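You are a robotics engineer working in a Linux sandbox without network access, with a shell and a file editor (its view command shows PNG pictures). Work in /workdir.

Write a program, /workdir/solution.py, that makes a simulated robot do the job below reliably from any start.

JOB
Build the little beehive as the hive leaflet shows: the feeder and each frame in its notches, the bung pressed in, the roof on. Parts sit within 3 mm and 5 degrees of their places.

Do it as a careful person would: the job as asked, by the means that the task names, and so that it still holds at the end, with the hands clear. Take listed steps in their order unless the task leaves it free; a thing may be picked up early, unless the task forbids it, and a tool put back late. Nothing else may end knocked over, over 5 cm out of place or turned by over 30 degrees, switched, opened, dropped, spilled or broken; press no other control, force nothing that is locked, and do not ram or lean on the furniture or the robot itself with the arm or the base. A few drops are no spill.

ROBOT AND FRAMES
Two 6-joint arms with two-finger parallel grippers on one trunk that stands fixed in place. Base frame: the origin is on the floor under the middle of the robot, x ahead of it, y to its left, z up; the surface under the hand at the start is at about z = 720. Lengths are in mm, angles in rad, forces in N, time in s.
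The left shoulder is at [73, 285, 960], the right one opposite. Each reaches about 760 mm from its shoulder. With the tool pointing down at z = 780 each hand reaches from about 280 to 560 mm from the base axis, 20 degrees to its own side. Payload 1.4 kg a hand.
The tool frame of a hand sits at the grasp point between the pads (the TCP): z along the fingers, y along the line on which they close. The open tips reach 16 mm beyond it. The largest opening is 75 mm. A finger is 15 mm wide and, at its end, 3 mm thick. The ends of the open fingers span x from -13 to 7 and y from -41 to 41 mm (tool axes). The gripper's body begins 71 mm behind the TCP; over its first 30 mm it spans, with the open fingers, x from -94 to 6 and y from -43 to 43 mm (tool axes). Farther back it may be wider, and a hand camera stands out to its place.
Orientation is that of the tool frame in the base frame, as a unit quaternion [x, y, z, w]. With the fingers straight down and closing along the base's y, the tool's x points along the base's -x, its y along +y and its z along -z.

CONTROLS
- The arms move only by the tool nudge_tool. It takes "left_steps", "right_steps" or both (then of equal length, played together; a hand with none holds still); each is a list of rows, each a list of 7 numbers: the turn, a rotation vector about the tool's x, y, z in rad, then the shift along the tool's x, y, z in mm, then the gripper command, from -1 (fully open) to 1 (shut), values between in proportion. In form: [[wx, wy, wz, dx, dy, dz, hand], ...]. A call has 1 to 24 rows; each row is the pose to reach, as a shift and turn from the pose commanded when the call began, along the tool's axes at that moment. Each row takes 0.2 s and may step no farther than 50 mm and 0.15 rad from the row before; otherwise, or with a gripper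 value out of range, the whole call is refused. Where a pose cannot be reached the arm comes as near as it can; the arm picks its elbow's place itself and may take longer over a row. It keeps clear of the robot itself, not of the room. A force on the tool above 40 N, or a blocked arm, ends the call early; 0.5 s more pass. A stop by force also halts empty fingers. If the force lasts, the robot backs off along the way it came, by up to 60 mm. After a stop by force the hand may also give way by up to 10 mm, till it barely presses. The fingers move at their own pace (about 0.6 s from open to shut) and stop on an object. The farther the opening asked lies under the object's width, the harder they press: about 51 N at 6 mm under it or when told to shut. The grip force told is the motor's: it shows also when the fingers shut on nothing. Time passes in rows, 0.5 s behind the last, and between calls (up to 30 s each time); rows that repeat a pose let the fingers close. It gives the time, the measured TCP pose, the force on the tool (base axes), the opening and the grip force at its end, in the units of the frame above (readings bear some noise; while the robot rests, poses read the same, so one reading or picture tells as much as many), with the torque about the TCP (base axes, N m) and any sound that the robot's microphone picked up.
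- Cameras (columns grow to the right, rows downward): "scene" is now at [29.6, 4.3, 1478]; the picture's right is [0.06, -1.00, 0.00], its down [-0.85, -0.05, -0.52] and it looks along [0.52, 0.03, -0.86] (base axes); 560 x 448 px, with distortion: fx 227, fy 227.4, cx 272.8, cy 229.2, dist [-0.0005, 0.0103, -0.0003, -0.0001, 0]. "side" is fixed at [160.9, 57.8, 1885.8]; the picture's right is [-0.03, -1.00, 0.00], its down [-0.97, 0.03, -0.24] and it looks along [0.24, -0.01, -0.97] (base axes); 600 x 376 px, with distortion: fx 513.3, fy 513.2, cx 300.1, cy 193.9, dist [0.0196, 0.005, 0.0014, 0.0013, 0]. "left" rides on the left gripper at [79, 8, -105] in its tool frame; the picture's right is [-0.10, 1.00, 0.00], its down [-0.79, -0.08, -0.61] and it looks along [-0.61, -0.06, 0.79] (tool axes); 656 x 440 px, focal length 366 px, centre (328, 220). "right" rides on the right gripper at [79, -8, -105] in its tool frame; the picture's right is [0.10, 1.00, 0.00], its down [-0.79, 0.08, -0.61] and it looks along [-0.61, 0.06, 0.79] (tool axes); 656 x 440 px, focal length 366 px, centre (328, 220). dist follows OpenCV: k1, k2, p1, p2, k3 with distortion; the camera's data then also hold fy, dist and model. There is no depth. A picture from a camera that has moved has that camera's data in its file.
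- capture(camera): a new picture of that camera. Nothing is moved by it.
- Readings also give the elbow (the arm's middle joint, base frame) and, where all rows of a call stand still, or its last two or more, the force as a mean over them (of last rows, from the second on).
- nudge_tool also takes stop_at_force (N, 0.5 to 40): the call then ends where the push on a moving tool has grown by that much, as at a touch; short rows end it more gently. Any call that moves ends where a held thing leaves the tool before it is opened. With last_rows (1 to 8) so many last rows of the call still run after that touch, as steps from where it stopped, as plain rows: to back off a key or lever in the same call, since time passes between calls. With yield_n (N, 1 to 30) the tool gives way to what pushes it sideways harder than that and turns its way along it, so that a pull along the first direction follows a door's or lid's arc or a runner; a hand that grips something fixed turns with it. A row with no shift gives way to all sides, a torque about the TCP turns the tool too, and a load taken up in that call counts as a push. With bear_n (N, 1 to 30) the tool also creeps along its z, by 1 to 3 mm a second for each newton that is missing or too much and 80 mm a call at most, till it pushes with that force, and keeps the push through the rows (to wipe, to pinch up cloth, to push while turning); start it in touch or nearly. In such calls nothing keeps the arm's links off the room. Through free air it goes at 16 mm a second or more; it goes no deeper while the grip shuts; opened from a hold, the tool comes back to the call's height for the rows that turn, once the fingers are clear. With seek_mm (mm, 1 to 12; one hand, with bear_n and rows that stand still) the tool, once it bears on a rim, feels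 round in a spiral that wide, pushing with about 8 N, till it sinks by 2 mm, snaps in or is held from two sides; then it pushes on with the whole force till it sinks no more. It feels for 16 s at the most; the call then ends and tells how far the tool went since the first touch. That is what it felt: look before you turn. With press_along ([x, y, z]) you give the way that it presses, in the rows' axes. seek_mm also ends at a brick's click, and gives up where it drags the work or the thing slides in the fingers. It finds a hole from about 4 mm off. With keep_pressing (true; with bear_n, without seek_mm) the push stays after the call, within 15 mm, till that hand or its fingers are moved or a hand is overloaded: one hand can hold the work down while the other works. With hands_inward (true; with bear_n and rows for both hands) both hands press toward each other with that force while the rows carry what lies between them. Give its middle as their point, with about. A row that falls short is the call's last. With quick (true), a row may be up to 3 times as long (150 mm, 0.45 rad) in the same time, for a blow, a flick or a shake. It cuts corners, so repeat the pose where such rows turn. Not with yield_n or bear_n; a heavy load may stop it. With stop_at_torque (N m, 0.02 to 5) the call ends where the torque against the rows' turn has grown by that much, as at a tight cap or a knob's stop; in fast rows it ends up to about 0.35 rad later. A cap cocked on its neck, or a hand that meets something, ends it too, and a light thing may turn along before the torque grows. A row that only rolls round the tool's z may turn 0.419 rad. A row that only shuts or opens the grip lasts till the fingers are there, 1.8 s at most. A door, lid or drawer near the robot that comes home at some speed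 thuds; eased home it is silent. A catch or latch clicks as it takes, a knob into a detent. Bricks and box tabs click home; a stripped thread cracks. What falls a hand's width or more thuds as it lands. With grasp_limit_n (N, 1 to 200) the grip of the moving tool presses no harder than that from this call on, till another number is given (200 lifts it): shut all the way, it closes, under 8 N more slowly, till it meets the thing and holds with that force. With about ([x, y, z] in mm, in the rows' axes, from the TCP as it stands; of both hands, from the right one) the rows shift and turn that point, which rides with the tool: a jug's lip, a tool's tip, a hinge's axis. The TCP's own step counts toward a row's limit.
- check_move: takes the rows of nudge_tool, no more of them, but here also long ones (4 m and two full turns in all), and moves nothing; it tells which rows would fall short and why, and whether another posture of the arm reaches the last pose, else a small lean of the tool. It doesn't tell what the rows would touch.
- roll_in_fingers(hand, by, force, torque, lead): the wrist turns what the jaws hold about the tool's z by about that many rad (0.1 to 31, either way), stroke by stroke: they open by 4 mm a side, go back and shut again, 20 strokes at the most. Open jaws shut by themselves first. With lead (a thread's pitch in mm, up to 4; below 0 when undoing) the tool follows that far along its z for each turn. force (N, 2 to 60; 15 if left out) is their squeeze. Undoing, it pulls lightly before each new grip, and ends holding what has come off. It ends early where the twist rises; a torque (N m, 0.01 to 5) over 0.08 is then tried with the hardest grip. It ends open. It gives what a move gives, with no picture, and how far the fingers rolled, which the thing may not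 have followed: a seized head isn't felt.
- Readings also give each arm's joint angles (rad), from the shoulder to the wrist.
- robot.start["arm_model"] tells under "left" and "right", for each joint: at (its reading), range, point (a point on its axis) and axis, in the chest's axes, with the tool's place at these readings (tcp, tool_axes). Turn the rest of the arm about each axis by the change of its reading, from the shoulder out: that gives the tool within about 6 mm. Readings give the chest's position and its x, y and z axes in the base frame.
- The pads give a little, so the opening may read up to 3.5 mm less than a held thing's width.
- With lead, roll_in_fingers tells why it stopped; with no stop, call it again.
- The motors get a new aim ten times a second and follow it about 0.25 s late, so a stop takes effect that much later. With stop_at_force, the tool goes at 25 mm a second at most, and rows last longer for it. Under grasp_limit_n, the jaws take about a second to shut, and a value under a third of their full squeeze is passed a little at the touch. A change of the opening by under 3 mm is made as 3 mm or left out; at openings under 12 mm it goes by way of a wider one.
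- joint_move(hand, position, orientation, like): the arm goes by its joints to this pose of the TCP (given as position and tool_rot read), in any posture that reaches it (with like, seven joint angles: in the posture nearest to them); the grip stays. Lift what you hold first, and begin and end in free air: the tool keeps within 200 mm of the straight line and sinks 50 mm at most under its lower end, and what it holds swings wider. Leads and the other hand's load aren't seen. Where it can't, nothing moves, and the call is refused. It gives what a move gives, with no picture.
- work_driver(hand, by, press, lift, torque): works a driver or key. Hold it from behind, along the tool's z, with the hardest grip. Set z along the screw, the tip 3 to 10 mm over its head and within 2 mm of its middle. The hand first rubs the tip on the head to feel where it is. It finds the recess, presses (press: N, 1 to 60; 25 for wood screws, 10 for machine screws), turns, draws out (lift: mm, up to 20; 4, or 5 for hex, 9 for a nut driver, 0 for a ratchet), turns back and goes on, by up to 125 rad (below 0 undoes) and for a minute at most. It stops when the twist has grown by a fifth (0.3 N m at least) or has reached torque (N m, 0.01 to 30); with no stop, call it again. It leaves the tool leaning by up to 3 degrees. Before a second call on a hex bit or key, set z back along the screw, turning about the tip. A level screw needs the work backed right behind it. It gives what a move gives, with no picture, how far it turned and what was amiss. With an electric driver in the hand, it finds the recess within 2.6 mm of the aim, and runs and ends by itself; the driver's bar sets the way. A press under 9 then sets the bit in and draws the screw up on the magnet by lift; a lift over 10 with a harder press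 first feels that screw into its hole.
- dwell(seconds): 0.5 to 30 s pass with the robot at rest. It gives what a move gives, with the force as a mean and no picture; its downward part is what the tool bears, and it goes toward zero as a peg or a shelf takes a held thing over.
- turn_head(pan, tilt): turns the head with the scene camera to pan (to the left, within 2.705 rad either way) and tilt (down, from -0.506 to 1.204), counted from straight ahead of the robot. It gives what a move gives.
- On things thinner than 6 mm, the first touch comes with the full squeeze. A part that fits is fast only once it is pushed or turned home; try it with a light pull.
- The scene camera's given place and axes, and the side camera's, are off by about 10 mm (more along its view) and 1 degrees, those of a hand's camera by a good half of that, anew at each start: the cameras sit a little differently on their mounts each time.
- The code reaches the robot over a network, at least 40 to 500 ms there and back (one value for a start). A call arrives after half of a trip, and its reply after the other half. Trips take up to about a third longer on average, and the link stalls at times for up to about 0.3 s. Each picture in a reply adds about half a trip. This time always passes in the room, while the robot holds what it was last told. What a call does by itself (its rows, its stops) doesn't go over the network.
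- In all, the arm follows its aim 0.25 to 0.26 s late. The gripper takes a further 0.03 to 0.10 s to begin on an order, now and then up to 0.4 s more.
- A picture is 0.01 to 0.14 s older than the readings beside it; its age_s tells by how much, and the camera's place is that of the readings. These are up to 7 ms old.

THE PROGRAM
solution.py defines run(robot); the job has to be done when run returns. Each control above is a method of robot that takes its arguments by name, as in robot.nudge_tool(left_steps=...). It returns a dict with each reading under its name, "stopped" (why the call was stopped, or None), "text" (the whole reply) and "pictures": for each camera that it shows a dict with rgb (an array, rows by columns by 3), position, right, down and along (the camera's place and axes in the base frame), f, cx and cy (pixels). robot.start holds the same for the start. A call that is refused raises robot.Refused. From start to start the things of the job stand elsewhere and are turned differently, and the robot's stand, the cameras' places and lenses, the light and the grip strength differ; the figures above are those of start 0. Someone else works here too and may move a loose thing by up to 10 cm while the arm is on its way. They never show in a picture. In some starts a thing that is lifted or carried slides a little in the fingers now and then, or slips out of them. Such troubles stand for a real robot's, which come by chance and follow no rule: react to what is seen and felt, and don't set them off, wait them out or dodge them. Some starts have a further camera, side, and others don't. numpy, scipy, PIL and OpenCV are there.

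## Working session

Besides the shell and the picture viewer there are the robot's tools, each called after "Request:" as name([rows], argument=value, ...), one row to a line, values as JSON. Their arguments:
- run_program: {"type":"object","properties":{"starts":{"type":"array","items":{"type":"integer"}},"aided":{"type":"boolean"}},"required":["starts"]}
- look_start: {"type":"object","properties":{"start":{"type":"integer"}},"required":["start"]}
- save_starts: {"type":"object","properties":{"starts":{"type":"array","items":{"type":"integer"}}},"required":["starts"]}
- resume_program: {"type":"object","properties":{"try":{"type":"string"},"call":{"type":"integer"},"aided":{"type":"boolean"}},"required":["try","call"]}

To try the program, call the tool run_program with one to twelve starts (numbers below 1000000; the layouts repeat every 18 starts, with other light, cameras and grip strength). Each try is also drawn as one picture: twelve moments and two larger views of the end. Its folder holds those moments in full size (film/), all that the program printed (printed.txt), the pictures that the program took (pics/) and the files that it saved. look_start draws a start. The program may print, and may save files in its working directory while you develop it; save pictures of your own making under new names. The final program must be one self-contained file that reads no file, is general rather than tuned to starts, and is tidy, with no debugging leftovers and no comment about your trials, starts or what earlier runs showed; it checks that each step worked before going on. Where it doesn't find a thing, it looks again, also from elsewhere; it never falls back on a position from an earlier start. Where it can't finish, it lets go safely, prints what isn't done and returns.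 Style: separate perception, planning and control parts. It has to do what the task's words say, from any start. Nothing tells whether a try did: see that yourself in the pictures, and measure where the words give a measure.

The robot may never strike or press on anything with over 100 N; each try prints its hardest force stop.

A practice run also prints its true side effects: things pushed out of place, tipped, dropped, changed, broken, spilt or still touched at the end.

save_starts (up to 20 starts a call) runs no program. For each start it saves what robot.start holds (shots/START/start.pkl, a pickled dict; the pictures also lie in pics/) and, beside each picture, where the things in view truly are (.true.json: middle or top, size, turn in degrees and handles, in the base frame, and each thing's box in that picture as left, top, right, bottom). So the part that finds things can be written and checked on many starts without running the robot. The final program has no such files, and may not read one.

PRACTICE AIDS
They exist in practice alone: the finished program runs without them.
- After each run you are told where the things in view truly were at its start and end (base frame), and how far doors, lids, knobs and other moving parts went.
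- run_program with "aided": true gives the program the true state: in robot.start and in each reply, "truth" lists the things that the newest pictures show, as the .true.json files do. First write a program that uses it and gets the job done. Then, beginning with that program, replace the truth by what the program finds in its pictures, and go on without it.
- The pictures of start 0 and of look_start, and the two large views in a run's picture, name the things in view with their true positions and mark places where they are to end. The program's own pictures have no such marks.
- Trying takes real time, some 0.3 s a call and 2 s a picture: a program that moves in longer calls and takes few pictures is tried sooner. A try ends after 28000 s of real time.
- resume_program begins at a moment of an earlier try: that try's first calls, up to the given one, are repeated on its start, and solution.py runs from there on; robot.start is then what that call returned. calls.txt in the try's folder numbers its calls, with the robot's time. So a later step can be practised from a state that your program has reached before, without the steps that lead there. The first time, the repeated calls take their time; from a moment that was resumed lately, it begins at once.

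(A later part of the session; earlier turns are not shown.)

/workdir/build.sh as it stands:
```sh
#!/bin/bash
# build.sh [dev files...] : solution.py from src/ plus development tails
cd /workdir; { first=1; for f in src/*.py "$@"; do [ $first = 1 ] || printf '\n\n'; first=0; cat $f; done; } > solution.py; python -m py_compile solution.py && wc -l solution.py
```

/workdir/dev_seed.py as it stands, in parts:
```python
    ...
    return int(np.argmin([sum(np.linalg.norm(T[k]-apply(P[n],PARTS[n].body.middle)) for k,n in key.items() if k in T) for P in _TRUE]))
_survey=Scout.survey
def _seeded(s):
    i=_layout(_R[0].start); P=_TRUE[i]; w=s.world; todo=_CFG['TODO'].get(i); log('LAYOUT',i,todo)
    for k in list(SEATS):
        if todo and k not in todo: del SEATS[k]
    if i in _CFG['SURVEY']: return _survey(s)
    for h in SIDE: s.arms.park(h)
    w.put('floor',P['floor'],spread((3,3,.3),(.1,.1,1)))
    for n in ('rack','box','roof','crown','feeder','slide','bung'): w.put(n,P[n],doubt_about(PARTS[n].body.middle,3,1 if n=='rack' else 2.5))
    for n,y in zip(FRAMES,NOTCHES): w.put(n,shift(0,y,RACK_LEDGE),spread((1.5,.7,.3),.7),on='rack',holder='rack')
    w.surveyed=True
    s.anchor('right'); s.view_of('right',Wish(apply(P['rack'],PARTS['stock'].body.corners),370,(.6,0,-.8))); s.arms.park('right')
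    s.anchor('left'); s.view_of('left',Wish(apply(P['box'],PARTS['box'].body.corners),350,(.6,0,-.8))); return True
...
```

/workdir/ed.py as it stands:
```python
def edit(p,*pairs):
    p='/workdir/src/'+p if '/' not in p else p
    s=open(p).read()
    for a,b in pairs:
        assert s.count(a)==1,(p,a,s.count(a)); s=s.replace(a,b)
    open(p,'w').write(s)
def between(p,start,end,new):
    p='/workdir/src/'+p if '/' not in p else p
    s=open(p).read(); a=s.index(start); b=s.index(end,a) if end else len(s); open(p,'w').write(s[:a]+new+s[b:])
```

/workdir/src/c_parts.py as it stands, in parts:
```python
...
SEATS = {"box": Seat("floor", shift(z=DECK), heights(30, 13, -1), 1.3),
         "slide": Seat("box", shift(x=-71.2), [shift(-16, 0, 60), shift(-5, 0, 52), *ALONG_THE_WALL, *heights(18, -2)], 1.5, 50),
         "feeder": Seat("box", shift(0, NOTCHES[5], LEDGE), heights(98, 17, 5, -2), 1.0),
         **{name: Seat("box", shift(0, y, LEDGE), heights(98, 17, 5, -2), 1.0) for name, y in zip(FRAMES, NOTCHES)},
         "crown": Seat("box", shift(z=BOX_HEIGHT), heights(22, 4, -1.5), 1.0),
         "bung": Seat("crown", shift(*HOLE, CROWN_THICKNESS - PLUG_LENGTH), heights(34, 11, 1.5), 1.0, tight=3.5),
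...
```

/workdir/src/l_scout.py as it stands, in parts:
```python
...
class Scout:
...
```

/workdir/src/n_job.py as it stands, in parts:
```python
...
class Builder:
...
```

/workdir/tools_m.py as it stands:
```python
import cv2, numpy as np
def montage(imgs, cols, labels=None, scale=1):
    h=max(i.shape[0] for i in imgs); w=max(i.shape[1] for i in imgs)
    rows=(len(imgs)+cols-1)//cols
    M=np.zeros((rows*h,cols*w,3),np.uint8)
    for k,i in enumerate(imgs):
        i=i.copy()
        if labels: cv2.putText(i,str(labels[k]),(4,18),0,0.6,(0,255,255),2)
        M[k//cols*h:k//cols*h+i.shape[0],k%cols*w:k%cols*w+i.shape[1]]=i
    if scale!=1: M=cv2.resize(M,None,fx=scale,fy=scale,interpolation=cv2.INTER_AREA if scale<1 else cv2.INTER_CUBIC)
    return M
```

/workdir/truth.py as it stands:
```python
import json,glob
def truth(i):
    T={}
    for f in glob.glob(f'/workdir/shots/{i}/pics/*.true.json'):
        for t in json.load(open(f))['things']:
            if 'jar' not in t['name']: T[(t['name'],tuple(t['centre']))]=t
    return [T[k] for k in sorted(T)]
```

```bash
cd /workdir && cat > v/config.py <<'E'
TODO={0:['box','slide'],11:['box','slide'],2:['box','crown','bung','roof'],5:['box','slide','crown'],17:['box','slide','feeder'],15:['box','feeder']}
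SURVEY=set()
PEEK={}
E
./build.sh dev_rec.py dev_seed.py
```

```text
2580 solution.py
```

Request:
run_program(starts=[0,11,2,5,17,15], aided=true)

```text
start 0: the program ran to its end; ended at 150 s after 91 calls; force stops 0; side effects: none; picture: runs/019_start0/film.png
truly, at the start (base frame, mm): hive box middle [395.0, 395.0, 782.0], turned -93.0 degrees; entrance slide middle [560.0, -445.0, 731.0], turned -170.0 degrees; comb frame middle [431.0, -137.0, 776.0], turned -92.0 degrees; comb frame middle [430.0, -171.0, 776.0], turned -92.0 degrees; comb frame middle [429.0, -205.0, 776.0], turned -92.0 degrees; comb frame middle [428.0, -239.0, 776.0], turned -92.0 degrees; comb frame middle [427.0, -273.0, 776.0], turned -92.0 degrees; syrup feeder middle [429.0, -413.0, 770.0], turned -54.0 degrees; crown board middle [590.0, -242.0, 743.0], turned -92.0 degrees; hive roof middle [581.0, 384.0, 763.0], turned -93.0 degrees; cork bung middle [319.0, -428.0, 731.0], turned 175.0 degrees; hive floor middle [495.0, 50.0, 739.0], turned -90.0 degrees; frame board middle [509.0, -270.0, 767.0], turned -92.0 degrees; bottled plums jar middle [313.0, -670.0, 1003.0], turned -176.0 degrees; bottled plums jar middle [436.0, -670.0, 1003.0], turned 168.0 degrees
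truly, at the end (base frame, mm): hive box middle [510.0, 49.0, 802.0], turned -90.0 degrees; entrance slide middle [435.0, 50.0, 788.0], turned -91.0 degrees; comb frame middle [431.0, -137.0, 776.0], turned -92.0 degrees; comb frame middle [430.0, -171.0, 776.0], turned -92.0 degrees; comb frame middle [429.0, -205.0, 776.0], turned -92.0 degrees; comb frame middle [428.0, -239.0, 776.0], turned -92.0 degrees; comb frame middle [427.0, -273.0, 776.0], turned -92.0 degrees; syrup feeder middle [429.0, -413.0, 770.0], turned -54.0 degrees; crown board middle [590.0, -242.0, 743.0], turned -92.0 degrees; hive roof middle [581.0, 384.0, 763.0], turned -93.0 degrees; cork bung middle [319.0, -428.0, 731.0], turned 175.0 degrees; hive floor middle [495.0, 50.0, 739.0], turned -90.0 degrees; frame board middle [509.0, -270.0, 767.0], turned -92.0 degrees; hive box board middle [491.0, 390.0, 725.0], turned -93.0 degrees; hive leaflet middle [787.0, 70.0, 853.0], turned -90.0 degrees
CRASH

start 11: the program ran to its end; ended at 145 s after 76 calls; force stops 0; side effects: none; picture: runs/019_start11/film.png
truly, at the start (base frame, mm): hive box middle [323.0, 353.0, 782.0], turned -78.0 degrees; entrance slide middle [391.0, -477.0, 743.0], turned 102.0 degrees; comb frame middle [358.0, -240.0, 776.0], turned -90.0 degrees; comb frame middle [358.0, -274.0, 776.0], turned -90.0 degrees; comb frame middle [358.0, -308.0, 776.0], turned -90.0 degrees; comb frame middle [358.0, -342.0, 776.0], turned -90.0 degrees; comb frame middle [358.0, -376.0, 776.0], turned -90.0 degrees; syrup feeder middle [283.0, -154.0, 760.0], turned 134.0 degrees; crown board middle [520.0, -340.0, 743.0], turned -90.0 degrees; hive roof middle [579.0, 358.0, 762.0], turned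 -114.0 degrees; cork bung middle [339.0, -539.0, 733.0], turned 98.0 degrees; hive floor middle [445.0, -50.0, 739.0], turned -90.0 degrees; frame board middle [440.0, -370.0, 767.0], turned -90.0 degrees; hive box board middle [428.0, 282.0, 725.0], turned -90.0 degrees
truly, at the end (base frame, mm): hive box middle [459.0, -49.0, 802.0], turned -90.0 degrees; entrance slide middle [391.0, -477.0, 743.0], turned 102.0 degrees; comb frame middle [358.0, -240.0, 776.0], turned -90.0 degrees; comb frame middle [358.0, -274.0, 776.0], turned -90.0 degrees; comb frame middle [358.0, -308.0, 776.0], turned -90.0 degrees; comb frame middle [358.0, -342.0, 776.0], turned -90.0 degrees; comb frame middle [358.0, -376.0, 776.0], turned -90.0 degrees; syrup feeder middle [283.0, -154.0, 760.0], turned 134.0 degrees; crown board middle [520.0, -340.0, 743.0], turned -90.0 degrees; hive roof middle [579.0, 358.0, 762.0], turned -114.0 degrees; cork bung middle [339.0, -539.0, 733.0], turned 98.0 degrees; bottled plums jar middle [263.0, -770.0, 1003.0], turned -176.0 degrees; bottled ratatouille jar middle [22.0, -771.0, 1003.0], turned -166.0 degrees; bottled plums jar middle [386.0, -770.0, 1003.0], turned 168.0 degrees
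Trouble: the right fingers met something on their way to the slide.
Trouble: the right fingers met something on their way to the slide.
Trouble: the right fingers met something on their way to the slide.
Trouble: the right fingers met something on their way to the slide.
Trouble: the right fingers met something on their way to the slide.
Trouble: the right fingers met something on their way to the slide.
Not fitted: slide, feeder, frame 1, frame 2, frame 3, frame 4, frame 5, crown, bung, roof.

start 2: the program ran to its end; ended at 322 s after 209 calls; force stops 0; side effects: none; picture: runs/019_start2/film.png
truly, at the start (base frame, mm): hive box middle [424.0, 361.0, 782.0], turned -85.0 degrees; entrance slide middle [378.0, -392.0, 741.0], turned -89.0 degrees; comb frame middle [458.0, -140.0, 776.0], turned -90.0 degrees; comb frame middle [458.0, -174.0, 776.0], turned -90.0 degrees; comb frame middle [458.0, -208.0, 776.0], turned -90.0 degrees; comb frame middle [458.0, -242.0, 776.0], turned -90.0 degrees; comb frame middle [458.0, -276.0, 776.0], turned -90.0 degrees; syrup feeder middle [458.0, -455.0, 760.0], turned -100.0 degrees; crown board middle [631.0, -308.0, 743.0], turned 101.0 degrees; hive roof middle [610.0, 379.0, 763.0], turned -85.0 degrees; cork bung middle [364.0, -180.0, 731.0], turned -71.0 degrees; frame board middle [540.0, -270.0, 767.0], turned -90.0 degrees; hive floor middle [545.0, 50.0, 739.0], turned -90.0 degrees; hive box board middle [520.0, 370.0, 725.0], turned -85.0 degrees; bottled plums jar middle [363.0, -670.0, 1003.0], turned -176.0 degrees; bottled plums jar middle [486.0, -670.0, 1003.0], turned 168.0 degrees
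truly, at the end (base frame, mm): hive box middle [559.0, 51.0, 802.0], turned -89.0 degrees; entrance slide middle [378.0, -392.0, 741.0], turned -89.0 degrees; comb frame middle [458.0, -140.0, 776.0], turned -90.0 degrees; comb frame middle [458.0, -174.0, 776.0], turned -90.0 degrees; comb frame middle [458.0, -208.0, 776.0], turned -90.0 degrees; comb frame middle [458.0, -242.0, 776.0], turned -90.0 degrees; comb frame middle [458.0, -276.0, 776.0], turned -90.0 degrees; syrup feeder middle [458.0, -455.0, 760.0], turned -100.0 degrees; crown board middle [631.0, -308.0, 743.0], turned 101.0 degrees; hive roof middle [610.0, 379.0, 763.0], turned -85.0 degrees; cork bung middle [364.0, -180.0, 731.0], turned -71.0 degrees; hive floor middle [545.0, 51.0, 739.0], turned -89.0 degrees; frame board middle [540.0, -270.0, 767.0], turned -90.0 degrees; hive box board middle [520.0, 370.0, 725.0], turned -85.0 degrees; hive leaflet middle [844.0, 36.0, 853.0], turned -92.0 degrees
Trouble: the box did not go into its place.
Trouble: the box did not go into its place.
CRASH

start 5: the program ran to its end; ended at 170 s after 90 calls; force stops 0; side effects: none; picture: runs/019_start5/film.png
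truly, at the start (base frame, mm): hive box middle [393.0, 348.0, 782.0], turned -91.0 degrees; entrance slide middle [371.0, -523.0, 725.0], turned 166.0 degrees; comb frame middle [445.0, -193.0, 776.0], turned -91.0 degrees; comb frame middle [444.0, -227.0, 776.0], turned -91.0 degrees; comb frame middle [443.0, -261.0, 776.0], turned -91.0 degrees; comb frame middle [443.0, -295.0, 776.0], turned -91.0 degrees; comb frame middle [442.0, -329.0, 776.0], turned -91.0 degrees; syrup feeder middle [540.0, -517.0, 766.0], turned -176.0 degrees; crown board middle [666.0, -336.0, 743.0], turned -5.0 degrees; hive roof middle [632.0, 374.0, 763.0], turned 164.0 degrees; cork bung middle [646.0, -185.0, 741.0], turned -10.0 degrees; frame board middle [524.0, -324.0, 767.0], turned -91.0 degrees; hive floor middle [495.0, 0.0, 739.0], turned -90.0 degrees; bottled plums jar middle [313.0, -720.0, 1003.0], turned -176.0 degrees; bottled plums jar middle [436.0, -720.0, 1003.0], turned 168.0 degrees; hive box board middle [489.0, 347.0, 725.0], turned -91.0 degrees
truly, at the end (base frame, mm): hive box middle [510.0, 1.0, 802.0], turned -90.0 degrees; entrance slide middle [435.0, 2.0, 788.0], turned -90.0 degrees; comb frame middle [445.0, -193.0, 776.0], turned -91.0 degrees; comb frame middle [444.0, -227.0, 776.0], turned -91.0 degrees; comb frame middle [443.0, -261.0, 776.0], turned -91.0 degrees; comb frame middle [443.0, -295.0, 776.0], turned -91.0 degrees; comb frame middle [442.0, -329.0, 776.0], turned -91.0 degrees; syrup feeder middle [540.0, -517.0, 766.0], turned -176.0 degrees; crown board middle [666.0, -336.0, 743.0], turned -5.0 degrees; hive roof middle [632.0, 374.0, 763.0], turned 164.0 degrees; cork bung middle [646.0, -185.0, 741.0], turned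 -10.0 degrees; hive floor middle [496.0, 0.0, 739.0], turned -90.0 degrees; frame board middle [524.0, -324.0, 767.0], turned -91.0 degrees; hive box board middle [489.0, 347.0, 725.0], turned -91.0 degrees; hive leaflet middle [790.0, 0.0, 853.0], turned -90.0 degrees
CRASH

start 17: the program ran to its end; ended at 218 s after 144 calls; force stops 0; side effects: none; picture: runs/019_start17/film.png
truly, at the start (base frame, mm): hive box middle [525.0, 353.0, 782.0], turned -92.0 degrees; entrance slide middle [427.0, -527.0, 725.0], turned 130.0 degrees; comb frame middle [527.0, -188.0, 776.0], turned -91.0 degrees; comb frame middle [527.0, -222.0, 776.0], turned -91.0 degrees; comb frame middle [526.0, -256.0, 776.0], turned -91.0 degrees; comb frame middle [526.0, -290.0, 776.0], turned -91.0 degrees; comb frame middle [526.0, -324.0, 776.0], turned -91.0 degrees; syrup feeder middle [389.0, -170.0, 760.0], turned -178.0 degrees; crown board middle [684.0, -315.0, 743.0], turned -91.0 degrees; hive roof middle [687.0, 326.0, 763.0], turned -91.0 degrees; cork bung middle [400.0, -279.0, 731.0], turned 177.0 degrees; bottled ratatouille jar middle [172.0, -721.0, 1003.0], turned -166.0 degrees; bottled plums jar middle [413.0, -720.0, 1003.0], turned -176.0 degrees; bottled pears jar middle [293.0, -725.0, 683.0], turned -155.0 degrees; bottled plums jar middle [536.0, -720.0, 1003.0], turned 168.0 degrees; bottled gherkins jar middle [179.0, -729.0, 683.0], turned -166.0 degrees
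truly, at the end (base frame, mm): hive box middle [610.0, 1.0, 802.0], turned -90.0 degrees; entrance slide middle [535.0, 0.0, 788.0], turned -90.0 degrees; comb frame middle [527.0, -188.0, 776.0], turned -91.0 degrees; comb frame middle [527.0, -222.0, 776.0], turned -91.0 degrees; comb frame middle [526.0, -256.0, 776.0], turned -91.0 degrees; comb frame middle [526.0, -290.0, 776.0], turned -91.0 degrees; comb frame middle [526.0, -324.0, 776.0], turned -91.0 degrees; syrup feeder middle [616.0, -84.0, 812.0], turned 90.0 degrees; crown board middle [684.0, -315.0, 743.0], turned -91.0 degrees; hive roof middle [687.0, 326.0, 763.0], turned -91.0 degrees; cork bung middle [400.0, -279.0, 731.0], turned 177.0 degrees; hive floor middle [595.0, 0.0, 739.0], turned -90.0 degrees; frame board middle [608.0, -319.0, 767.0], turned -91.0 degrees; hive leaflet middle [892.0, 14.0, 853.0], turned -91.0 degrees; hive box board middle [597.0, 328.0, 725.0], turned -91.0 degrees
CRASH

start 15: the program ran to its end; ended at 61 s after 38 calls; force stops 0; side effects: none; picture: runs/019_start15/film.png
truly, at the start (base frame, mm): hive box middle [326.0, 328.0, 782.0], turned -89.0 degrees; entrance slide middle [279.0, -357.0, 728.0], turned -74.0 degrees; comb frame middle [344.0, -210.0, 776.0], turned -81.0 degrees; comb frame middle [349.0, -244.0, 776.0], turned -81.0 degrees; comb frame middle [355.0, -277.0, 776.0], turned -81.0 degrees; comb frame middle [360.0, -311.0, 776.0], turned -81.0 degrees; comb frame middle [366.0, -344.0, 776.0], turned -81.0 degrees; syrup feeder middle [370.0, -572.0, 732.0], turned 126.0 degrees; crown board middle [547.0, -315.0, 743.0], turned 92.0 degrees; hive roof middle [533.0, 395.0, 762.0], turned -95.0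 degrees; cork bung middle [382.0, -414.0, 741.0], turned -105.0 degrees; frame board middle [446.0, -325.0, 767.0], turned -81.0 degrees; hive floor middle [445.0, 0.0, 739.0], turned -90.0 degrees; bottled plums jar middle [386.0, -720.0, 1003.0], turned 168.0 degrees; bottled plums jar middle [263.0, -720.0, 1003.0], turned -176.0 degrees; hive box board middle [423.0, 330.0, 725.0], turned -89.0 degrees
truly, at the end (base frame, mm): hive box middle [459.0, 0.0, 802.0], turned -90.0 degrees; entrance slide middle [279.0, -357.0, 728.0], turned -74.0 degrees; comb frame middle [344.0, -210.0, 776.0], turned -81.0 degrees; comb frame middle [349.0, -244.0, 776.0], turned -81.0 degrees; comb frame middle [355.0, -277.0, 776.0], turned -81.0 degrees; comb frame middle [360.0, -311.0, 776.0], turned -81.0 degrees; comb frame middle [366.0, -344.0, 776.0], turned -81.0 degrees; syrup feeder middle [370.0, -572.0, 732.0], turned 126.0 degrees; crown board middle [547.0, -315.0, 743.0], turned 92.0 degrees; hive roof middle [533.0, 395.0, 762.0], turned -95.0 degrees; cork bung middle [382.0, -414.0, 741.0], turned -105.0 degrees; hive floor middle [445.0, 0.0, 739.0], turned -90.0 degrees; frame board middle [446.0, -325.0, 767.0], turned -81.0 degrees; hive leaflet middle [744.0, 17.0, 853.0], turned -93.0 degrees; hive box board middle [423.0, 330.0, 725.0], turned -89.0 degrees
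CRASH
```

```bash
cd /workdir; for s in 0 2 5 17 15; do echo == $s; tail -12 runs/019_start$s/log.txt; done
```

```text
== 0
  File "solution.py", line 2464, in <lambda>
    if not self.keep_at(lambda: self.advance(name)):
                                ~~~~~~~~~~~~^^^^^^
  File "solution.py", line 2374, in advance
    legs = plan_legs(world, name, handler.failed_grasps[name])
  File "solution.py", line 2545, in plan_legs
    L=_pl(w,n,*a,**k); log('PLAN',n,L and ['%s%s w%d t%d a%d @%s'%(l.hand[0],'~'*l.end.in_air,l.grasp.width,tilt_of(l.end.T@l.grasp.T@DOWN),l.grasp.askew,(l.grasp.T@shift(z=8))[:3,3].round()) for l in L]); return L
  File "solution.py", line 1592, in plan_legs
    seat = SEATS[name]
           ~~~~~^^^^^^
KeyError: 'feeder'

== 2
  File "solution.py", line 2464, in <lambda>
    if not self.keep_at(lambda: self.advance(name)):
                                ~~~~~~~~~~~~^^^^^^
  File "solution.py", line 2374, in advance
    legs = plan_legs(world, name, handler.failed_grasps[name])
  File "solution.py", line 2545, in plan_legs
    L=_pl(w,n,*a,**k); log('PLAN',n,L and ['%s%s w%d t%d a%d @%s'%(l.hand[0],'~'*l.end.in_air,l.grasp.width,tilt_of(l.end.T@l.grasp.T@DOWN),l.grasp.askew,(l.grasp.T@shift(z=8))[:3,3].round()) for l in L]); return L
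  File "solution.py", line 1592, in plan_legs
    seat = SEATS[name]
           ~~~~~^^^^^^
KeyError: 'slide'

== 5
  File "solution.py", line 2464, in <lambda>
    if not self.keep_at(lambda: self.advance(name)):
                                ~~~~~~~~~~~~^^^^^^
  File "solution.py", line 2374, in advance
    legs = plan_legs(world, name, handler.failed_grasps[name])
  File "solution.py", line 2545, in plan_legs
    L=_pl(w,n,*a,**k); log('PLAN',n,L and ['%s%s w%d t%d a%d @%s'%(l.hand[0],'~'*l.end.in_air,l.grasp.width,tilt_of(l.end.T@l.grasp.T@DOWN),l.grasp.askew,(l.grasp.T@shift(z=8))[:3,3].round()) for l in L]); return L
  File "solution.py", line 1592, in plan_legs
    seat = SEATS[name]
           ~~~~~^^^^^^
KeyError: 'feeder'

== 17
  File "solution.py", line 2464, in <lambda>
    if not self.keep_at(lambda: self.advance(name)):
                                ~~~~~~~~~~~~^^^^^^
  File "solution.py", line 2374, in advance
    legs = plan_legs(world, name, handler.failed_grasps[name])
  File "solution.py", line 2545, in plan_legs
    L=_pl(w,n,*a,**k); log('PLAN',n,L and ['%s%s w%d t%d a%d @%s'%(l.hand[0],'~'*l.end.in_air,l.grasp.width,tilt_of(l.end.T@l.grasp.T@DOWN),l.grasp.askew,(l.grasp.T@shift(z=8))[:3,3].round()) for l in L]); return L
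  File "solution.py", line 1592, in plan_legs
    seat = SEATS[name]
           ~~~~~^^^^^^
KeyError: 'frame 1'

== 15
  File "solution.py", line 2464, in <lambda>
    if not self.keep_at(lambda: self.advance(name)):
                                ~~~~~~~~~~~~^^^^^^
  File "solution.py", line 2374, in advance
    legs = plan_legs(world, name, handler.failed_grasps[name])
  File "solution.py", line 2545, in plan_legs
    L=_pl(w,n,*a,**k); log('PLAN',n,L and ['%s%s w%d t%d a%d @%s'%(l.hand[0],'~'*l.end.in_air,l.grasp.width,tilt_of(l.end.T@l.grasp.T@DOWN),l.grasp.askew,(l.grasp.T@shift(z=8))[:3,3].round()) for l in L]); return L
  File "solution.py", line 1592, in plan_legs
    seat = SEATS[name]
           ~~~~~^^^^^^
KeyError: 'slide'
```

```bash
cd /workdir && python - <<'E'
from ed import *
edit('/workdir/dev_seed.py',("""    for k in list(SEATS):
        if todo and k not in todo: del SEATS[k]
""","""    _TODO[:]=todo or list(SEATS)
"""),("_survey=Scout.survey","_survey=Scout.survey; _TODO=[]; _bfit=Builder.fit\nBuilder.fit=lambda s,n: n not in _TODO or _bfit(s,n)"))
E
grep -v '^shot' runs/019_start2/log.txt | head -120 | cut -c1-170
```

```text
LAYOUT 2 ['box', 'crown', 'bung', 'roof']
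  go left [ 301.9  298.  1232.8] call 1
  go right [ 303.1 -300.1 1232.3] call 2
  go right [413.6  -4.8 979.4] call 3
  search floor 0.85:289(523,40,739|-1/0) 0.72:192(563,41,739|178/0) 0.70:178(562,53,738|177/0)
   spot floor True
  go right [ 328.7 -235.2  998.3] call 5
   see rack True 0.70/0.70 n751 [ 2.5 -3.9  0.2 -0.3  0.2 -0.5]
  go right [ 302.6 -295.3 1237.3] call 7
  go left [ 307.8  141.8 1018.4] call 8
  search floor 0.82:240(512,55,739|-1/0) 0.74:175(552,57,738|179/0) 0.73:174(553,55,738|178/0)
   spot floor True
  go left [335.3 370.5 998.4] call 10
   see box True 0.81 n850 [ 3.3  3.4 -1.3  0.2  0.3  0.1]
PLAN box ['l w13 t11 a0 @[-60.   0.  69.]']
  go left [367.6 369.3 857.6] call 12
   see floor True 0.77 n177 [ 0.4 -2.8  5.4 -0.1 -1.2 -0.6]
   see box True 0.78/0.78 n675 [-1.  -3.   2.5  0.1 -0.2  0.1]
  line_up [ 1.4 -0.2] call 14
  line_up [1.4 0.2] call 17
  fingers left 0 13.9 54.0 [-1.7, 0.8, 0.3]
   see box True 0.76/0.77/0.77 n403 [-0.2  2.3  2.   0.1  0.  -0.1]
PLAN box ['l w13 t12 a0 @[-59.  -3.  66.]']
  go left [505.7  49.4 854.5] call 23
  go right [383.4 -68.8 891. ] call 24
   see floor True 0.87 n202 [-3.3  0.7 -5.   0.4  0.7 -0.1]
   see box True 0.73/0.73/0.73 n403 [-0.1 -0.1  0.  -0.1  0.1  0. ]
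   see floor True 0.72/0.72 n540 [0.6 1.3 0.3 0.1 0.3 0. ]
   see box True 0.76/0.76/0.76/0.76 n498 [ 1.4  1.8 -1.5 -0.1  0.8 -0. ]
  line_up [ 0.5 -1.7] call 27
   see floor True 0.66/0.75 n31 [ 0.8 -2.4  1.5 -0.2 -0.2 -0.4]
   see box True 0.77/0.76/0.77 n403 [ 0.1 -0.7  0.3 -0.  -0.1 -0.1]
   see floor True 0.70/0.70 n461 [-0.2 -0.3  0.3 -0.1  0.  -0.1]
   see box True 0.71/0.71/0.71/0.71 n557 [-0.6  2.7 -1.   0.3  0.1  0.3]
  line_up [ 1.9 -3.3] call 34
  feel False [1.1 9.1] [4.0, -2.0, 0.0] call 35
   see floor True 0.83 n52 [ 0.1 -0.5  0.4 -0.1 -0.  -0. ]
   see box True 0.77/0.77/0.77 n403 [-0.  -1.8  0.4 -0.4  0.  -0.2]
   see floor True 0.71/0.71 n460 [-0.3 -0.2  0.  -0.1  0.  -0.1]
   see box True 0.71/0.71/0.71/0.71 n551 [ 0.5  1.3 -0.3  0.1  0.1  0.2]
  line_up [1.1 0.3] call 41
  feel False [3.  9.8] [3.7, -1.9, 0.5] call 42
   see floor True 0.80 n30 [ 0.2  0.4 -0.3  0.1 -0.  -0. ]
   see box True 0.78/0.78/0.78 n403 [-0.  -1.4  0.1 -0.5  0.  -0.1]
   see floor True 0.73/0.74 n454 [-0.  -0.3 -0.1 -0.1  0.  -0.1]
   see box True 0.71/0.71/0.71/0.71 n543 [-0.1  0.2 -0.1  0.3 -0.1 -0. ]
  line_up [ 1.8 -3.1] call 49
  feel False [3.4 8.6] [4.1, -1.5, -0.4] call 50
   see floor True 0.83 n51 [ 0.1 -0.   0.  -0.   0.  -0. ]
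   see box True 0.78/0.78/0.78 n403 [-0.1 -0.8  0.1 -0.8  0.  -0. ]
   see floor True 0.72/0.73 n468 [-0.   0.1  0.1 -0.  -0.   0. ]
   see box True 0.69/0.69/0.69/0.69 n548 [ 0.4  0.3 -0.2  0.2 -0.1  0.1]
  line_up [1.2 0. ] call 55
  feel False [2.9 6.9] [1.4, 0.6, -2.3] call 56
   see floor True 0.89 n53 [-0.4 -0.4  0.2 -0.1  0.1 -0.1]
   see box True 0.78 n403 [-0.  -0.1  0.2 -0.2  0.  -0. ]
   see floor True 0.70/0.69 n479 [ 0.2 -0.4  0.6 -0.  -0.1 -0.1]
   see box True 0.71/0.71/0.71/0.71 n541 [0.9 0.9 0.2 0.2 0.  0.1]
  line_up [ 1.1 -0.6] call 62
  feel False [1.7 9.5] [-6.8, 4.1, -1.9] call 63
   see floor True 0.81 n31 [-0.1 -0.2  0.  -0.   0.  -0. ]
   see box True 0.78/0.78/0.78 n403 [-0.1 -0.9 -0.3 -0.6 -0.  -0.1]
   see floor True 0.71/0.71 n463 [ 0.1 -0.1  0.6 -0.  -0.1 -0.1]
   see box True 0.72/0.73/0.73/0.73 n549 [0.5 0.6 0.2 0.2 0.  0. ]
  line_up [0.5 1.1] call 69
  feel False [ 4. 10.] [2.9, -1.7, -0.4] call 70
   see floor True 0.86 n32 [-0.4 -0.2  0.  -0.   0.  -0.1]
   see box True 0.79 n402 [-0.1 -0.7 -0.2 -0.5 -0.1 -0. ]
   see floor True 0.73/0.74 n455 [-0.2 -0.4  0.8 -0.1 -0.1 -0. ]
   see box True 0.72/0.72/0.72/0.72 n542 [ 0.2  0.5 -0.1  0.2  0.   0.1]
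  line_up [ 1.3 -2. ] call 77
  feel False [ 1.4 10.3] [10.3, -5.9, -0.1] call 78
   see floor True 0.81 n52 [ 0.   0.2 -0.1  0.   0.  -0. ]
   see box True 0.79 n399 [ 0.  -0.9  0.1 -0.7 -0.  -0.1]
   see floor True 0.73/0.73 n478 [-0.2 -0.4  0.2 -0.  -0.  -0.1]
   see box True 0.70/0.70/0.70/0.71 n548 [ 0.3  0.2 -0.1  0.3  0.   0. ]
  line_up [0.4 0.1] call 83
  feel False [ 2.3 10. ] [5.9, -2.8, 2.0] call 84
PRINT Trouble: the box did not go into its place.
  fingers left 0 13.9 54.2 [-2.3, 0.6, -3.7]
  go right [ 303.9 -295.8 1234.2] call 88
PLAN box ['l w13 t10 a0 @[-59.  -3.  66.]']
  go left [505.8  47.2 852. ] call 89
  go right [383.6 -67.2 892.3] call 90
   see floor True 0.79 n121 [-0.4  0.  -0.3  0.   0.1  0. ]
   see box True 0.76/0.76/0.76 n399 [-0.  -0.5  0.1 -0.6 -0.  -0. ]
   see floor True 0.75/0.75 n518 [-1.1  0.2  0.  -0.   0.  -0. ]
   see box True 0.73/0.73/0.73/0.73 n543 [ 0.8  0.7 -0.6  0.3  0.   0. ]
  line_up [ 1.7 -1.2] call 94
   see floor True 0.73/0.80 n32 [ 0.3 -0.6  0.6  0.  -0.1 -0.3]
   see box True 0.78/0.78/0.78 n399 [-0.  -0.4  0.4 -0.3 -0.1  0. ]
   see floor True 0.73/0.72 n450 [-0.  -0.1  0.3 -0.1 -0.   0. ]
   see box True 0.71/0.71/0.71/0.71 n555 [ 0.   0.6 -0.1  0.3  0.  -0. ]
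  line_up [ 1.5 -0.7] call 101
  feel False [0.8 9.8] [4.3, -2.4, 0.8] call 102
   see floor True 0.73/0.80 n32 [ 0.  -0.8  0.2 -0.  -0.1 -0.5]
   see box True 0.78 n398 [ 0.  -0.5  0.2 -0.4 -0.   0. ]
   see floor True 0.72/0.72 n466 [-0.2 -0.5  0.2 -0.1 -0.  -0.1]
   see box True 0.70/0.70/0.70/0.70 n555 [ 0.6  0.5  0.2  0.2 -0.   0.1]
  line_up [ 1.2 -0.3] call 108
  feel False [ 1.7 10.9] [4.5, -2.7, 0.3] call 109
   see floor True 0.78/0.85 n31 [ 1.2  0.8 -0.4  0.1 -0.1 -0.3]
   see box True 0.78 n398 [-0.  -0.8 -0.1 -0.4 -0.   0. ]
   see floor True 0.72/0.72 n477 [-0.3 -0.5  0.1 -0.1  0.  -0.1]
   see box True 0.71/0.71/0.71/0.71 n559 [-0.8 -1.1 -0.4  0.4  0.  -0.2]
  line_up [1.  1.7] call 114
  feel False [3.5 9.4] [0.6, -0.9, -1.6] call 115
   see floor True 0.83 n32 [-0.2 -0.2  0.1 -0.   0.  -0. ]
   see box True 0.78 n399 [ 0.1  0.2  0.4 -0.7 -0.   0.1]
   see floor True 0.74/0.73 n459 [-0.1 -0.2  0.  -0.1  0.  -0.1]
   see box True 0.70/0.71/0.71/0.70 n553 [ 0.5  0.7  0.1  0.4 -0.1 -0. ]
  line_up [0.9 0. ] call 121
  feel False [3.5 9. ] [3.9, -0.7, -0.4] call 122
   see floor True 0.80 n32 [-0.   0.1 -0.1  0.   0.  -0. ]
   see box True 0.77/0.77/0.77 n397 [-0.1 -1.2 -0.1 -0.9  0.   0. ]
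   see floor True 0.70/0.71 n458 [ 0.   0.   0.2 -0.1 -0.   0.1]
   see box True 0.71/0.71/0.71/0.71 n540 [ 0.1  0.3  0.2  0.3  0.  -0.1]
  line_up [0.9 1.5] call 129
  feel False [ 3.1 10.3] [5.3, -1.7, -0.3] call 130
   see floor True 0.73/0.76 n32 [-0. -0.  0. -0.  0.  0.]
```

```bash
cd /workdir && sed -n '/PLAN slide/,$p' runs/019_start11/log.txt | head -50 | cut -c1-170; sed -n 22,50p runs/019_start11/trace.txt
```

```text
PLAN slide ['r~ w66 t90 a0 @[ 3.  0. 28.]', 'l w18 t44 a0 @[-12.   0.  66.]']
  go left [ 194.2  502.6 1237.3] call 39
  go right [ 365.8 -481.4  817. ] call 41
shot 15 right call 42 t 72 real 349 cpu 17 mem 180
   see rack True 0.69/0.69 n283 [-0.8 -1.8  0.4 -0.3 -0.1  0. ]
   see slide True 0.91 n157 [0.8 2.  0.3 0.  0.1 0.2]
  line_up [0.5 0.2] call 43
PRINT Trouble: the right fingers met something on their way to the slide.
  go right [ 182.2 -503.3 1235.4] call 46
PLAN slide ['r~ w66 t90 a0 @[ 3.  0. 28.]', 'l w18 t44 a0 @[-12.   0.  66.]']
  go right [ 370.8 -483.4  816.3] call 47
shot 16 right call 48 t 86 real 405 cpu 20 mem 184
   see rack True 0.71/0.71 n257 [-0.3  0.4 -0.2 -0.1  0.1  0.1]
   see slide True 0.91 n158 [-0.3 -0.1  0.2  0.1  0.  -0.2]
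  line_up [ 0.9 -0.7] call 49
PRINT Trouble: the right fingers met something on their way to the slide.
  go right [ 181.4 -502.  1237.2] call 52
PLAN slide ['r~ w66 t90 a0 @[ 3.  0. 28.]', 'l w18 t44 a0 @[-12.   0.  66.]']
  go right [ 370.1 -482.4  816.7] call 53
shot 17 right call 54 t 99 real 460 cpu 21 mem 184
   see rack True 0.69/0.70 n263 [-0.1 -0.1  0.1 -0.1 -0.   0.1]
   see slide True 0.91 n157 [-0. -0. -0. -0.  0. -0.]
  line_up [ 1.5 -1. ] call 55
PRINT Trouble: the right fingers met something on their way to the slide.
  go right [ 181.4 -505.3 1235.5] call 58
PLAN slide ['r~ w66 t90 a0 @[ 3.  0. 28.]', 'l w18 t44 a0 @[-12.   0.  66.]']
  go right [ 371.2 -481.1  817.7] call 59
shot 18 right call 60 t 112 real 516 cpu 23 mem 184
   see rack True 0.68/0.69 n260 [-0.2  0.1 -0.  -0.  -0.   0.1]
   see slide True 0.91 n160 [ 0.2  0.  -0.2 -0.  -0.1  0. ]
  line_up [ 1.4 -0.1] call 61
PRINT Trouble: the right fingers met something on their way to the slide.
  go right [ 182.4 -504.1 1235.8] call 64
PLAN slide ['r~ w66 t90 a0 @[ 3.  0. 28.]', 'l w18 t44 a0 @[-12.   0.  66.]']
  go right [ 370.1 -479.   815.2] call 65
shot 19 right call 66 t 124 real 569 cpu 24 mem 184
   see rack True 0.68/0.68 n279 [-0.6  0.5  0.5  0.1  0.   0.2]
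   see slide True 0.91 n158 [-0.1  0.  -0.1  0.   0.   0. ]
  line_up [ 1.3 -0.4] call 67
PRINT Trouble: the right fingers met something on their way to the slide.
  go right [ 182.4 -502.1 1235.5] call 70
PLAN slide ['r~ w66 t90 a0 @[ 3.  0. 28.]', 'l w18 t44 a0 @[-12.   0.  66.]']
  go right [ 371.  -481.   817.6] call 71
shot 20 right call 72 t 137 real 623 cpu 26 mem 184
   see rack True 0.69/0.69 n257 [-0.  -0.1 -0.4 -0.  -0.   0.1]
   see slide True 0.91 n159 [ 0.1 -0.1 -0.1 -0.  -0.1 -0. ]
  line_up [1.8 0.1] call 73
PRINT Trouble: the right fingers met something on their way to the slide.
  go right [ 182.5 -505.4 1235.9] call 76
PRINT Not fitted: slide, feeder, frame 1, frame 2, frame 3, frame 4, frame 5, crown, bung, roof.
34 l 1 t55.0 [397.4 -52.2 828.3] lead [1.9 0.9 1.6] [-0.1 -0.4  0.2] F [ 2.2 -2.5 -0.9] w 13.9 57.9 
35 l 3 t56.5 [397.3 -52.3 828.1] lead [2.  1.  1.8] [-0.1 -0.4  0.2] F [ 0.9 -1.8 -0.2] w 41.8 0.1 
36 l 4 t58.0 [397.8 -39.  880.8] lead [2.2 0.6 5.2] [-0.4 -0.7  0. ] F [-2.3  1.7 -1.9] w 41.8 0.0 
39 l 22 t68.3 [ 198.1  508.9 1246. ] lead [-1.1 -1.8 -2.7] [-0.5  0.2  0.3] F [1.1 0.3 4.3] w 41.8 0.0 
40 r 5 t70.2 [ 396.3 -303.5  994. ] lead [-0.1  1.7  1.3] [ 0.4 -0.  -0.3] F [-2.2  1.1 -3.2] w 75.1 0.1 
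41 r 8 t72.5 [ 369.  -478.7  815.7] lead [ 0.4  0.5 -2.2] [ 0.3 -0.  -0.2] F [-2.   1.3  1.5] w 75.1 0.0 
43 r 2 t74.8 [ 377.3 -480.9  786.3] lead [ 0.9  0.8 -2.2] [ 0.3 -0.3  0.2] F [-1.7  1.2  0.9] w 75.1 0.1 
44 r 5 t76.5 [ 382.3 -480.4  771.8] lead [  1.6   1.5 -11. ] [ 0.2  0.1 -0.1] F [-4.6 -0.4  7.1] w 75.1 0.1 
45 r 4 t78.0 [ 370.7 -482.4  824.7] lead [ 0.1 -1.1  2.7] [-0.2 -0.5  0.2] F [ 0.2  0.4 -1.6] w 75.1 0.0 
46 r 13 t81.4 [ 195.  -499.8 1233.6] lead [-1.2  0.3  0.4] [-0.  -0.3 -0. ] F [ 2.  -0.4  3.5] w 75.1 0.1 
47 r 14 t86.2 [ 373.7 -482.3  816.4] lead [-2.   2.4 -2.7] [0.2 0.4 0.3] F [ 0.6 -0.7  3.7] w 75.1 0.2 
49 r 2 t88.4 [ 377.9 -479.7  785.2] lead [-1.6  1.3 -2. ] [-0.2  0.3 -0.2] F [ 0.  -0.1  0.8] w 75.1 0.1 
50 r 5 t90.0 [ 380.4 -479.   770.5] lead [ 1.8  0.7 -9.9] [-0.4 -0.1 -0. ] F [-3.1  0.8  5.7] w 75.1 0.1 
51 r 4 t91.5 [ 367.8 -480.3  823.2] lead [ 0.6 -1.7  3.3] [-0.4 -0.4  0. ] F [ 4.1 -2.9 -1.7] w 75.1 0.0 
52 r 13 t95.0 [ 194.3 -498.3 1235.2] lead [ 0.4  0.5 -0.1] [ 0.2 -0.1 -0.1] F [-0.2  1.1 -5.8] w 75.1 0.1 
53 r 14 t98.9 [ 373.  -481.1  816.8] lead [-1.1  2.4 -3.6] [0.3 0.4 0.2] F [ 0.2 -0.2  1.2] w 75.1 0.1 
55 r 2 t101.0 [ 378.9 -479.4  785.3] lead [-1.9  1.3 -2.4] [ 0.3  0.4 -0.1] F [ 3.6 -2.1 -2.4] w 75.1 0.1 
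56 r 5 t102.6 [ 382.9 -478.9  772.5] lead [ -0.1   0.2 -11.9] [ 0.2  0.4 -0.2] F [-5.5  0.8  8.3] w 75.1 0.0 
57 r 4 t104.1 [ 369.7 -480.5  825. ] lead [ 0.7 -1.3  2.9] [-0.2 -0.6  0.2] F [ 0.7  0.6 -2.4] w 75.1 0.0 
58 r 13 t107.5 [ 194.4 -501.5 1233.6] lead [-0.2  2.1  0.9] [ 0.2 -0.5 -0. ] F [ 0.2  0.2 -3.4] w 75.1 0.0 
59 r 14 t111.5 [ 374.2 -479.8  817.9] lead [-1.1  2.1 -3.7] [0.3 0.3 0.6] F [ 1.2 -0.5  1.2] w 75.1 0.1 
61 r 2 t113.5 [ 377.5 -479.4  786.1] lead [ 0.1  1.2 -2.6] [ 0.   0.5 -0.1] F [-0.4 -0.8  0.6] w 75.1 0.0 
62 r 5 t115.2 [ 381.6 -478.4  771.1] lead [  2.9  -0.1 -10.1] [-0.2  0.2 -0.4] F [-5.1  0.3  5.7] w 75.1 0.0 
63 r 4 t116.7 [ 369.9 -480.7  824. ] lead [ 0.8 -0.5  2.6] [-0.2 -0.5  0.3] F [ 0.2  0.5 -2.5] w 75.1 0.0 
64 r 13 t120.0 [ 195.4 -500.3 1233.9] lead [-0.2  1.3  0.5] [ 0.3 -0.1  0.2] F [ 0.9  0.6 -1.1] w 75.1 0.0 
65 r 14 t124.2 [ 373.  -477.7  815.4] lead [-1.1  0.7 -1.8] [0.1 0.2 0.5] F [-4.5  3.   0.3] w 75.1 0.1 
67 r 2 t126.2 [ 377.8 -479.3  786. ] lead [-1.   0.6 -1.8] [-0.1  0.2 -0.3] F [-1.4 -0.1  1.1] w 75.1 0.0 
68 r 5 t127.9 [ 381.3 -478.4  770.5] lead [ 0.9  0.6 -9.4] [-0.4  0.1 -0.5] F [-6.8  0.4  8.2] w 75.1 0.1 
69 r 4 t129.4 [ 369.2 -480.5  823.8] lead [ 0.3 -1.   2.8] [-0.3 -0.3  0.1] F [-0.4  0.8 -1.9] w 75.1 0.0 
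```

```bash
cd /workdir && cat show.py lib.py; grep '^shot' runs/019_start2/log.txt | head -14; python show.py v/out.png 2 1.5 019_start2 7 8 9 10 2>&1 | tail -3
```

```text
# show.py out cols scale run n...   : pictures with the belief after them (next shot's world is not used) drawn in
from lib import *
out,cols,scale,run=sys.argv[1],int(sys.argv[2]),float(sys.argv[3]),sys.argv[4]; I=[];L=[]
for n in map(int,sys.argv[5:]):
    w,h,p=load(run,n); v=View(w,h,p)
    I.append(overlay(v,[] if os.environ.get('RAW') else [(k,v.back@w.pose(k)) for k in w.holder],scale)); L.append('%d %s'%(n,h))
cv2.imwrite('v/'+out+'.png',montage(I,cols,L,1.0))
import sys,pickle,glob,os,time,json
for f in sorted(glob.glob('/workdir/src/*.py')): exec(compile(open(f).read(),f,'exec'))
from tools_m import montage
from truth import truth
np.set_printoptions(precision=2,suppress=True,linewidth=170)
DEG=np.array([1,1,1,57.3,57.3,57.3])
NAME={'hive floor':'floor','hive box':'box','entrance slide':'slide','syrup feeder':'feeder','comb frame':'frame','crown board':'crown','cork bung':'bung','hive roof':'roof','frame board':'rack'}
def overlay(view,items,scale=1.0):
    im=cv2.resize(view.picture.rgb[...,::-1],None,fx=scale,fy=scale,interpolation=cv2.INTER_CUBIC)
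    for n,T,*c in items:
        for u in (Outline(view.picture,part_of(n).body,T,view.screens(n),spacing=3).pixels+.5)*scale-.5: cv2.circle(im,tuple((u*16).astype(int)),14,c[0] if c else (255,0,255),-1,cv2.LINE_AA,4)
    return np.ascontiguousarray(im[::-1,::-1])
def load(run,n):
    d=pickle.load(open(glob.glob('/workdir/runs/%s'%run)[0]+'/s%03d.pkl'%n,'rb'))
    w=World.__new__(World); w.__dict__.update(d['world']); dd=dict(d['data']); dd['rgb']=cv2.imdecode(dd['rgb'],1)
    p=Picture(dd); p.lens=w.value[d['hand'],'lens'].copy(); return w,d['hand'],p
shot 1 right call 4 t 9 real 36 cpu 1 mem 122
shot 2 right call 6 t 14 real 57 cpu 4 mem 172
shot 3 left call 9 t 21 real 85 cpu 4 mem 173
shot 4 left call 11 t 26 real 102 cpu 6 mem 174
shot 5 left call 13 t 29 real 116 cpu 7 mem 176
shot 6 left call 20 t 39 real 165 cpu 8 mem 198
shot 7 left call 25 t 50 real 228 cpu 9 mem 198
shot 8 right call 26 t 50 real 240 cpu 11 mem 199
shot 9 left call 29 t 57 real 270 cpu 12 mem 199
shot 10 right call 30 t 57 real 281 cpu 14 mem 199
shot 11 left call 37 t 68 real 335 cpu 15 mem 199
shot 12 right call 38 t 68 real 347 cpu 17 mem 199
shot 13 left call 44 t 78 real 393 cpu 18 mem 199
shot 14 right call 45 t 78 real 404 cpu 19 mem 199
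```

```bash
cd /workdir && python show.py out 2 1.4 019_start2 6 8 11 12 2>&1 | tail -3
```

```text
(no output)
```

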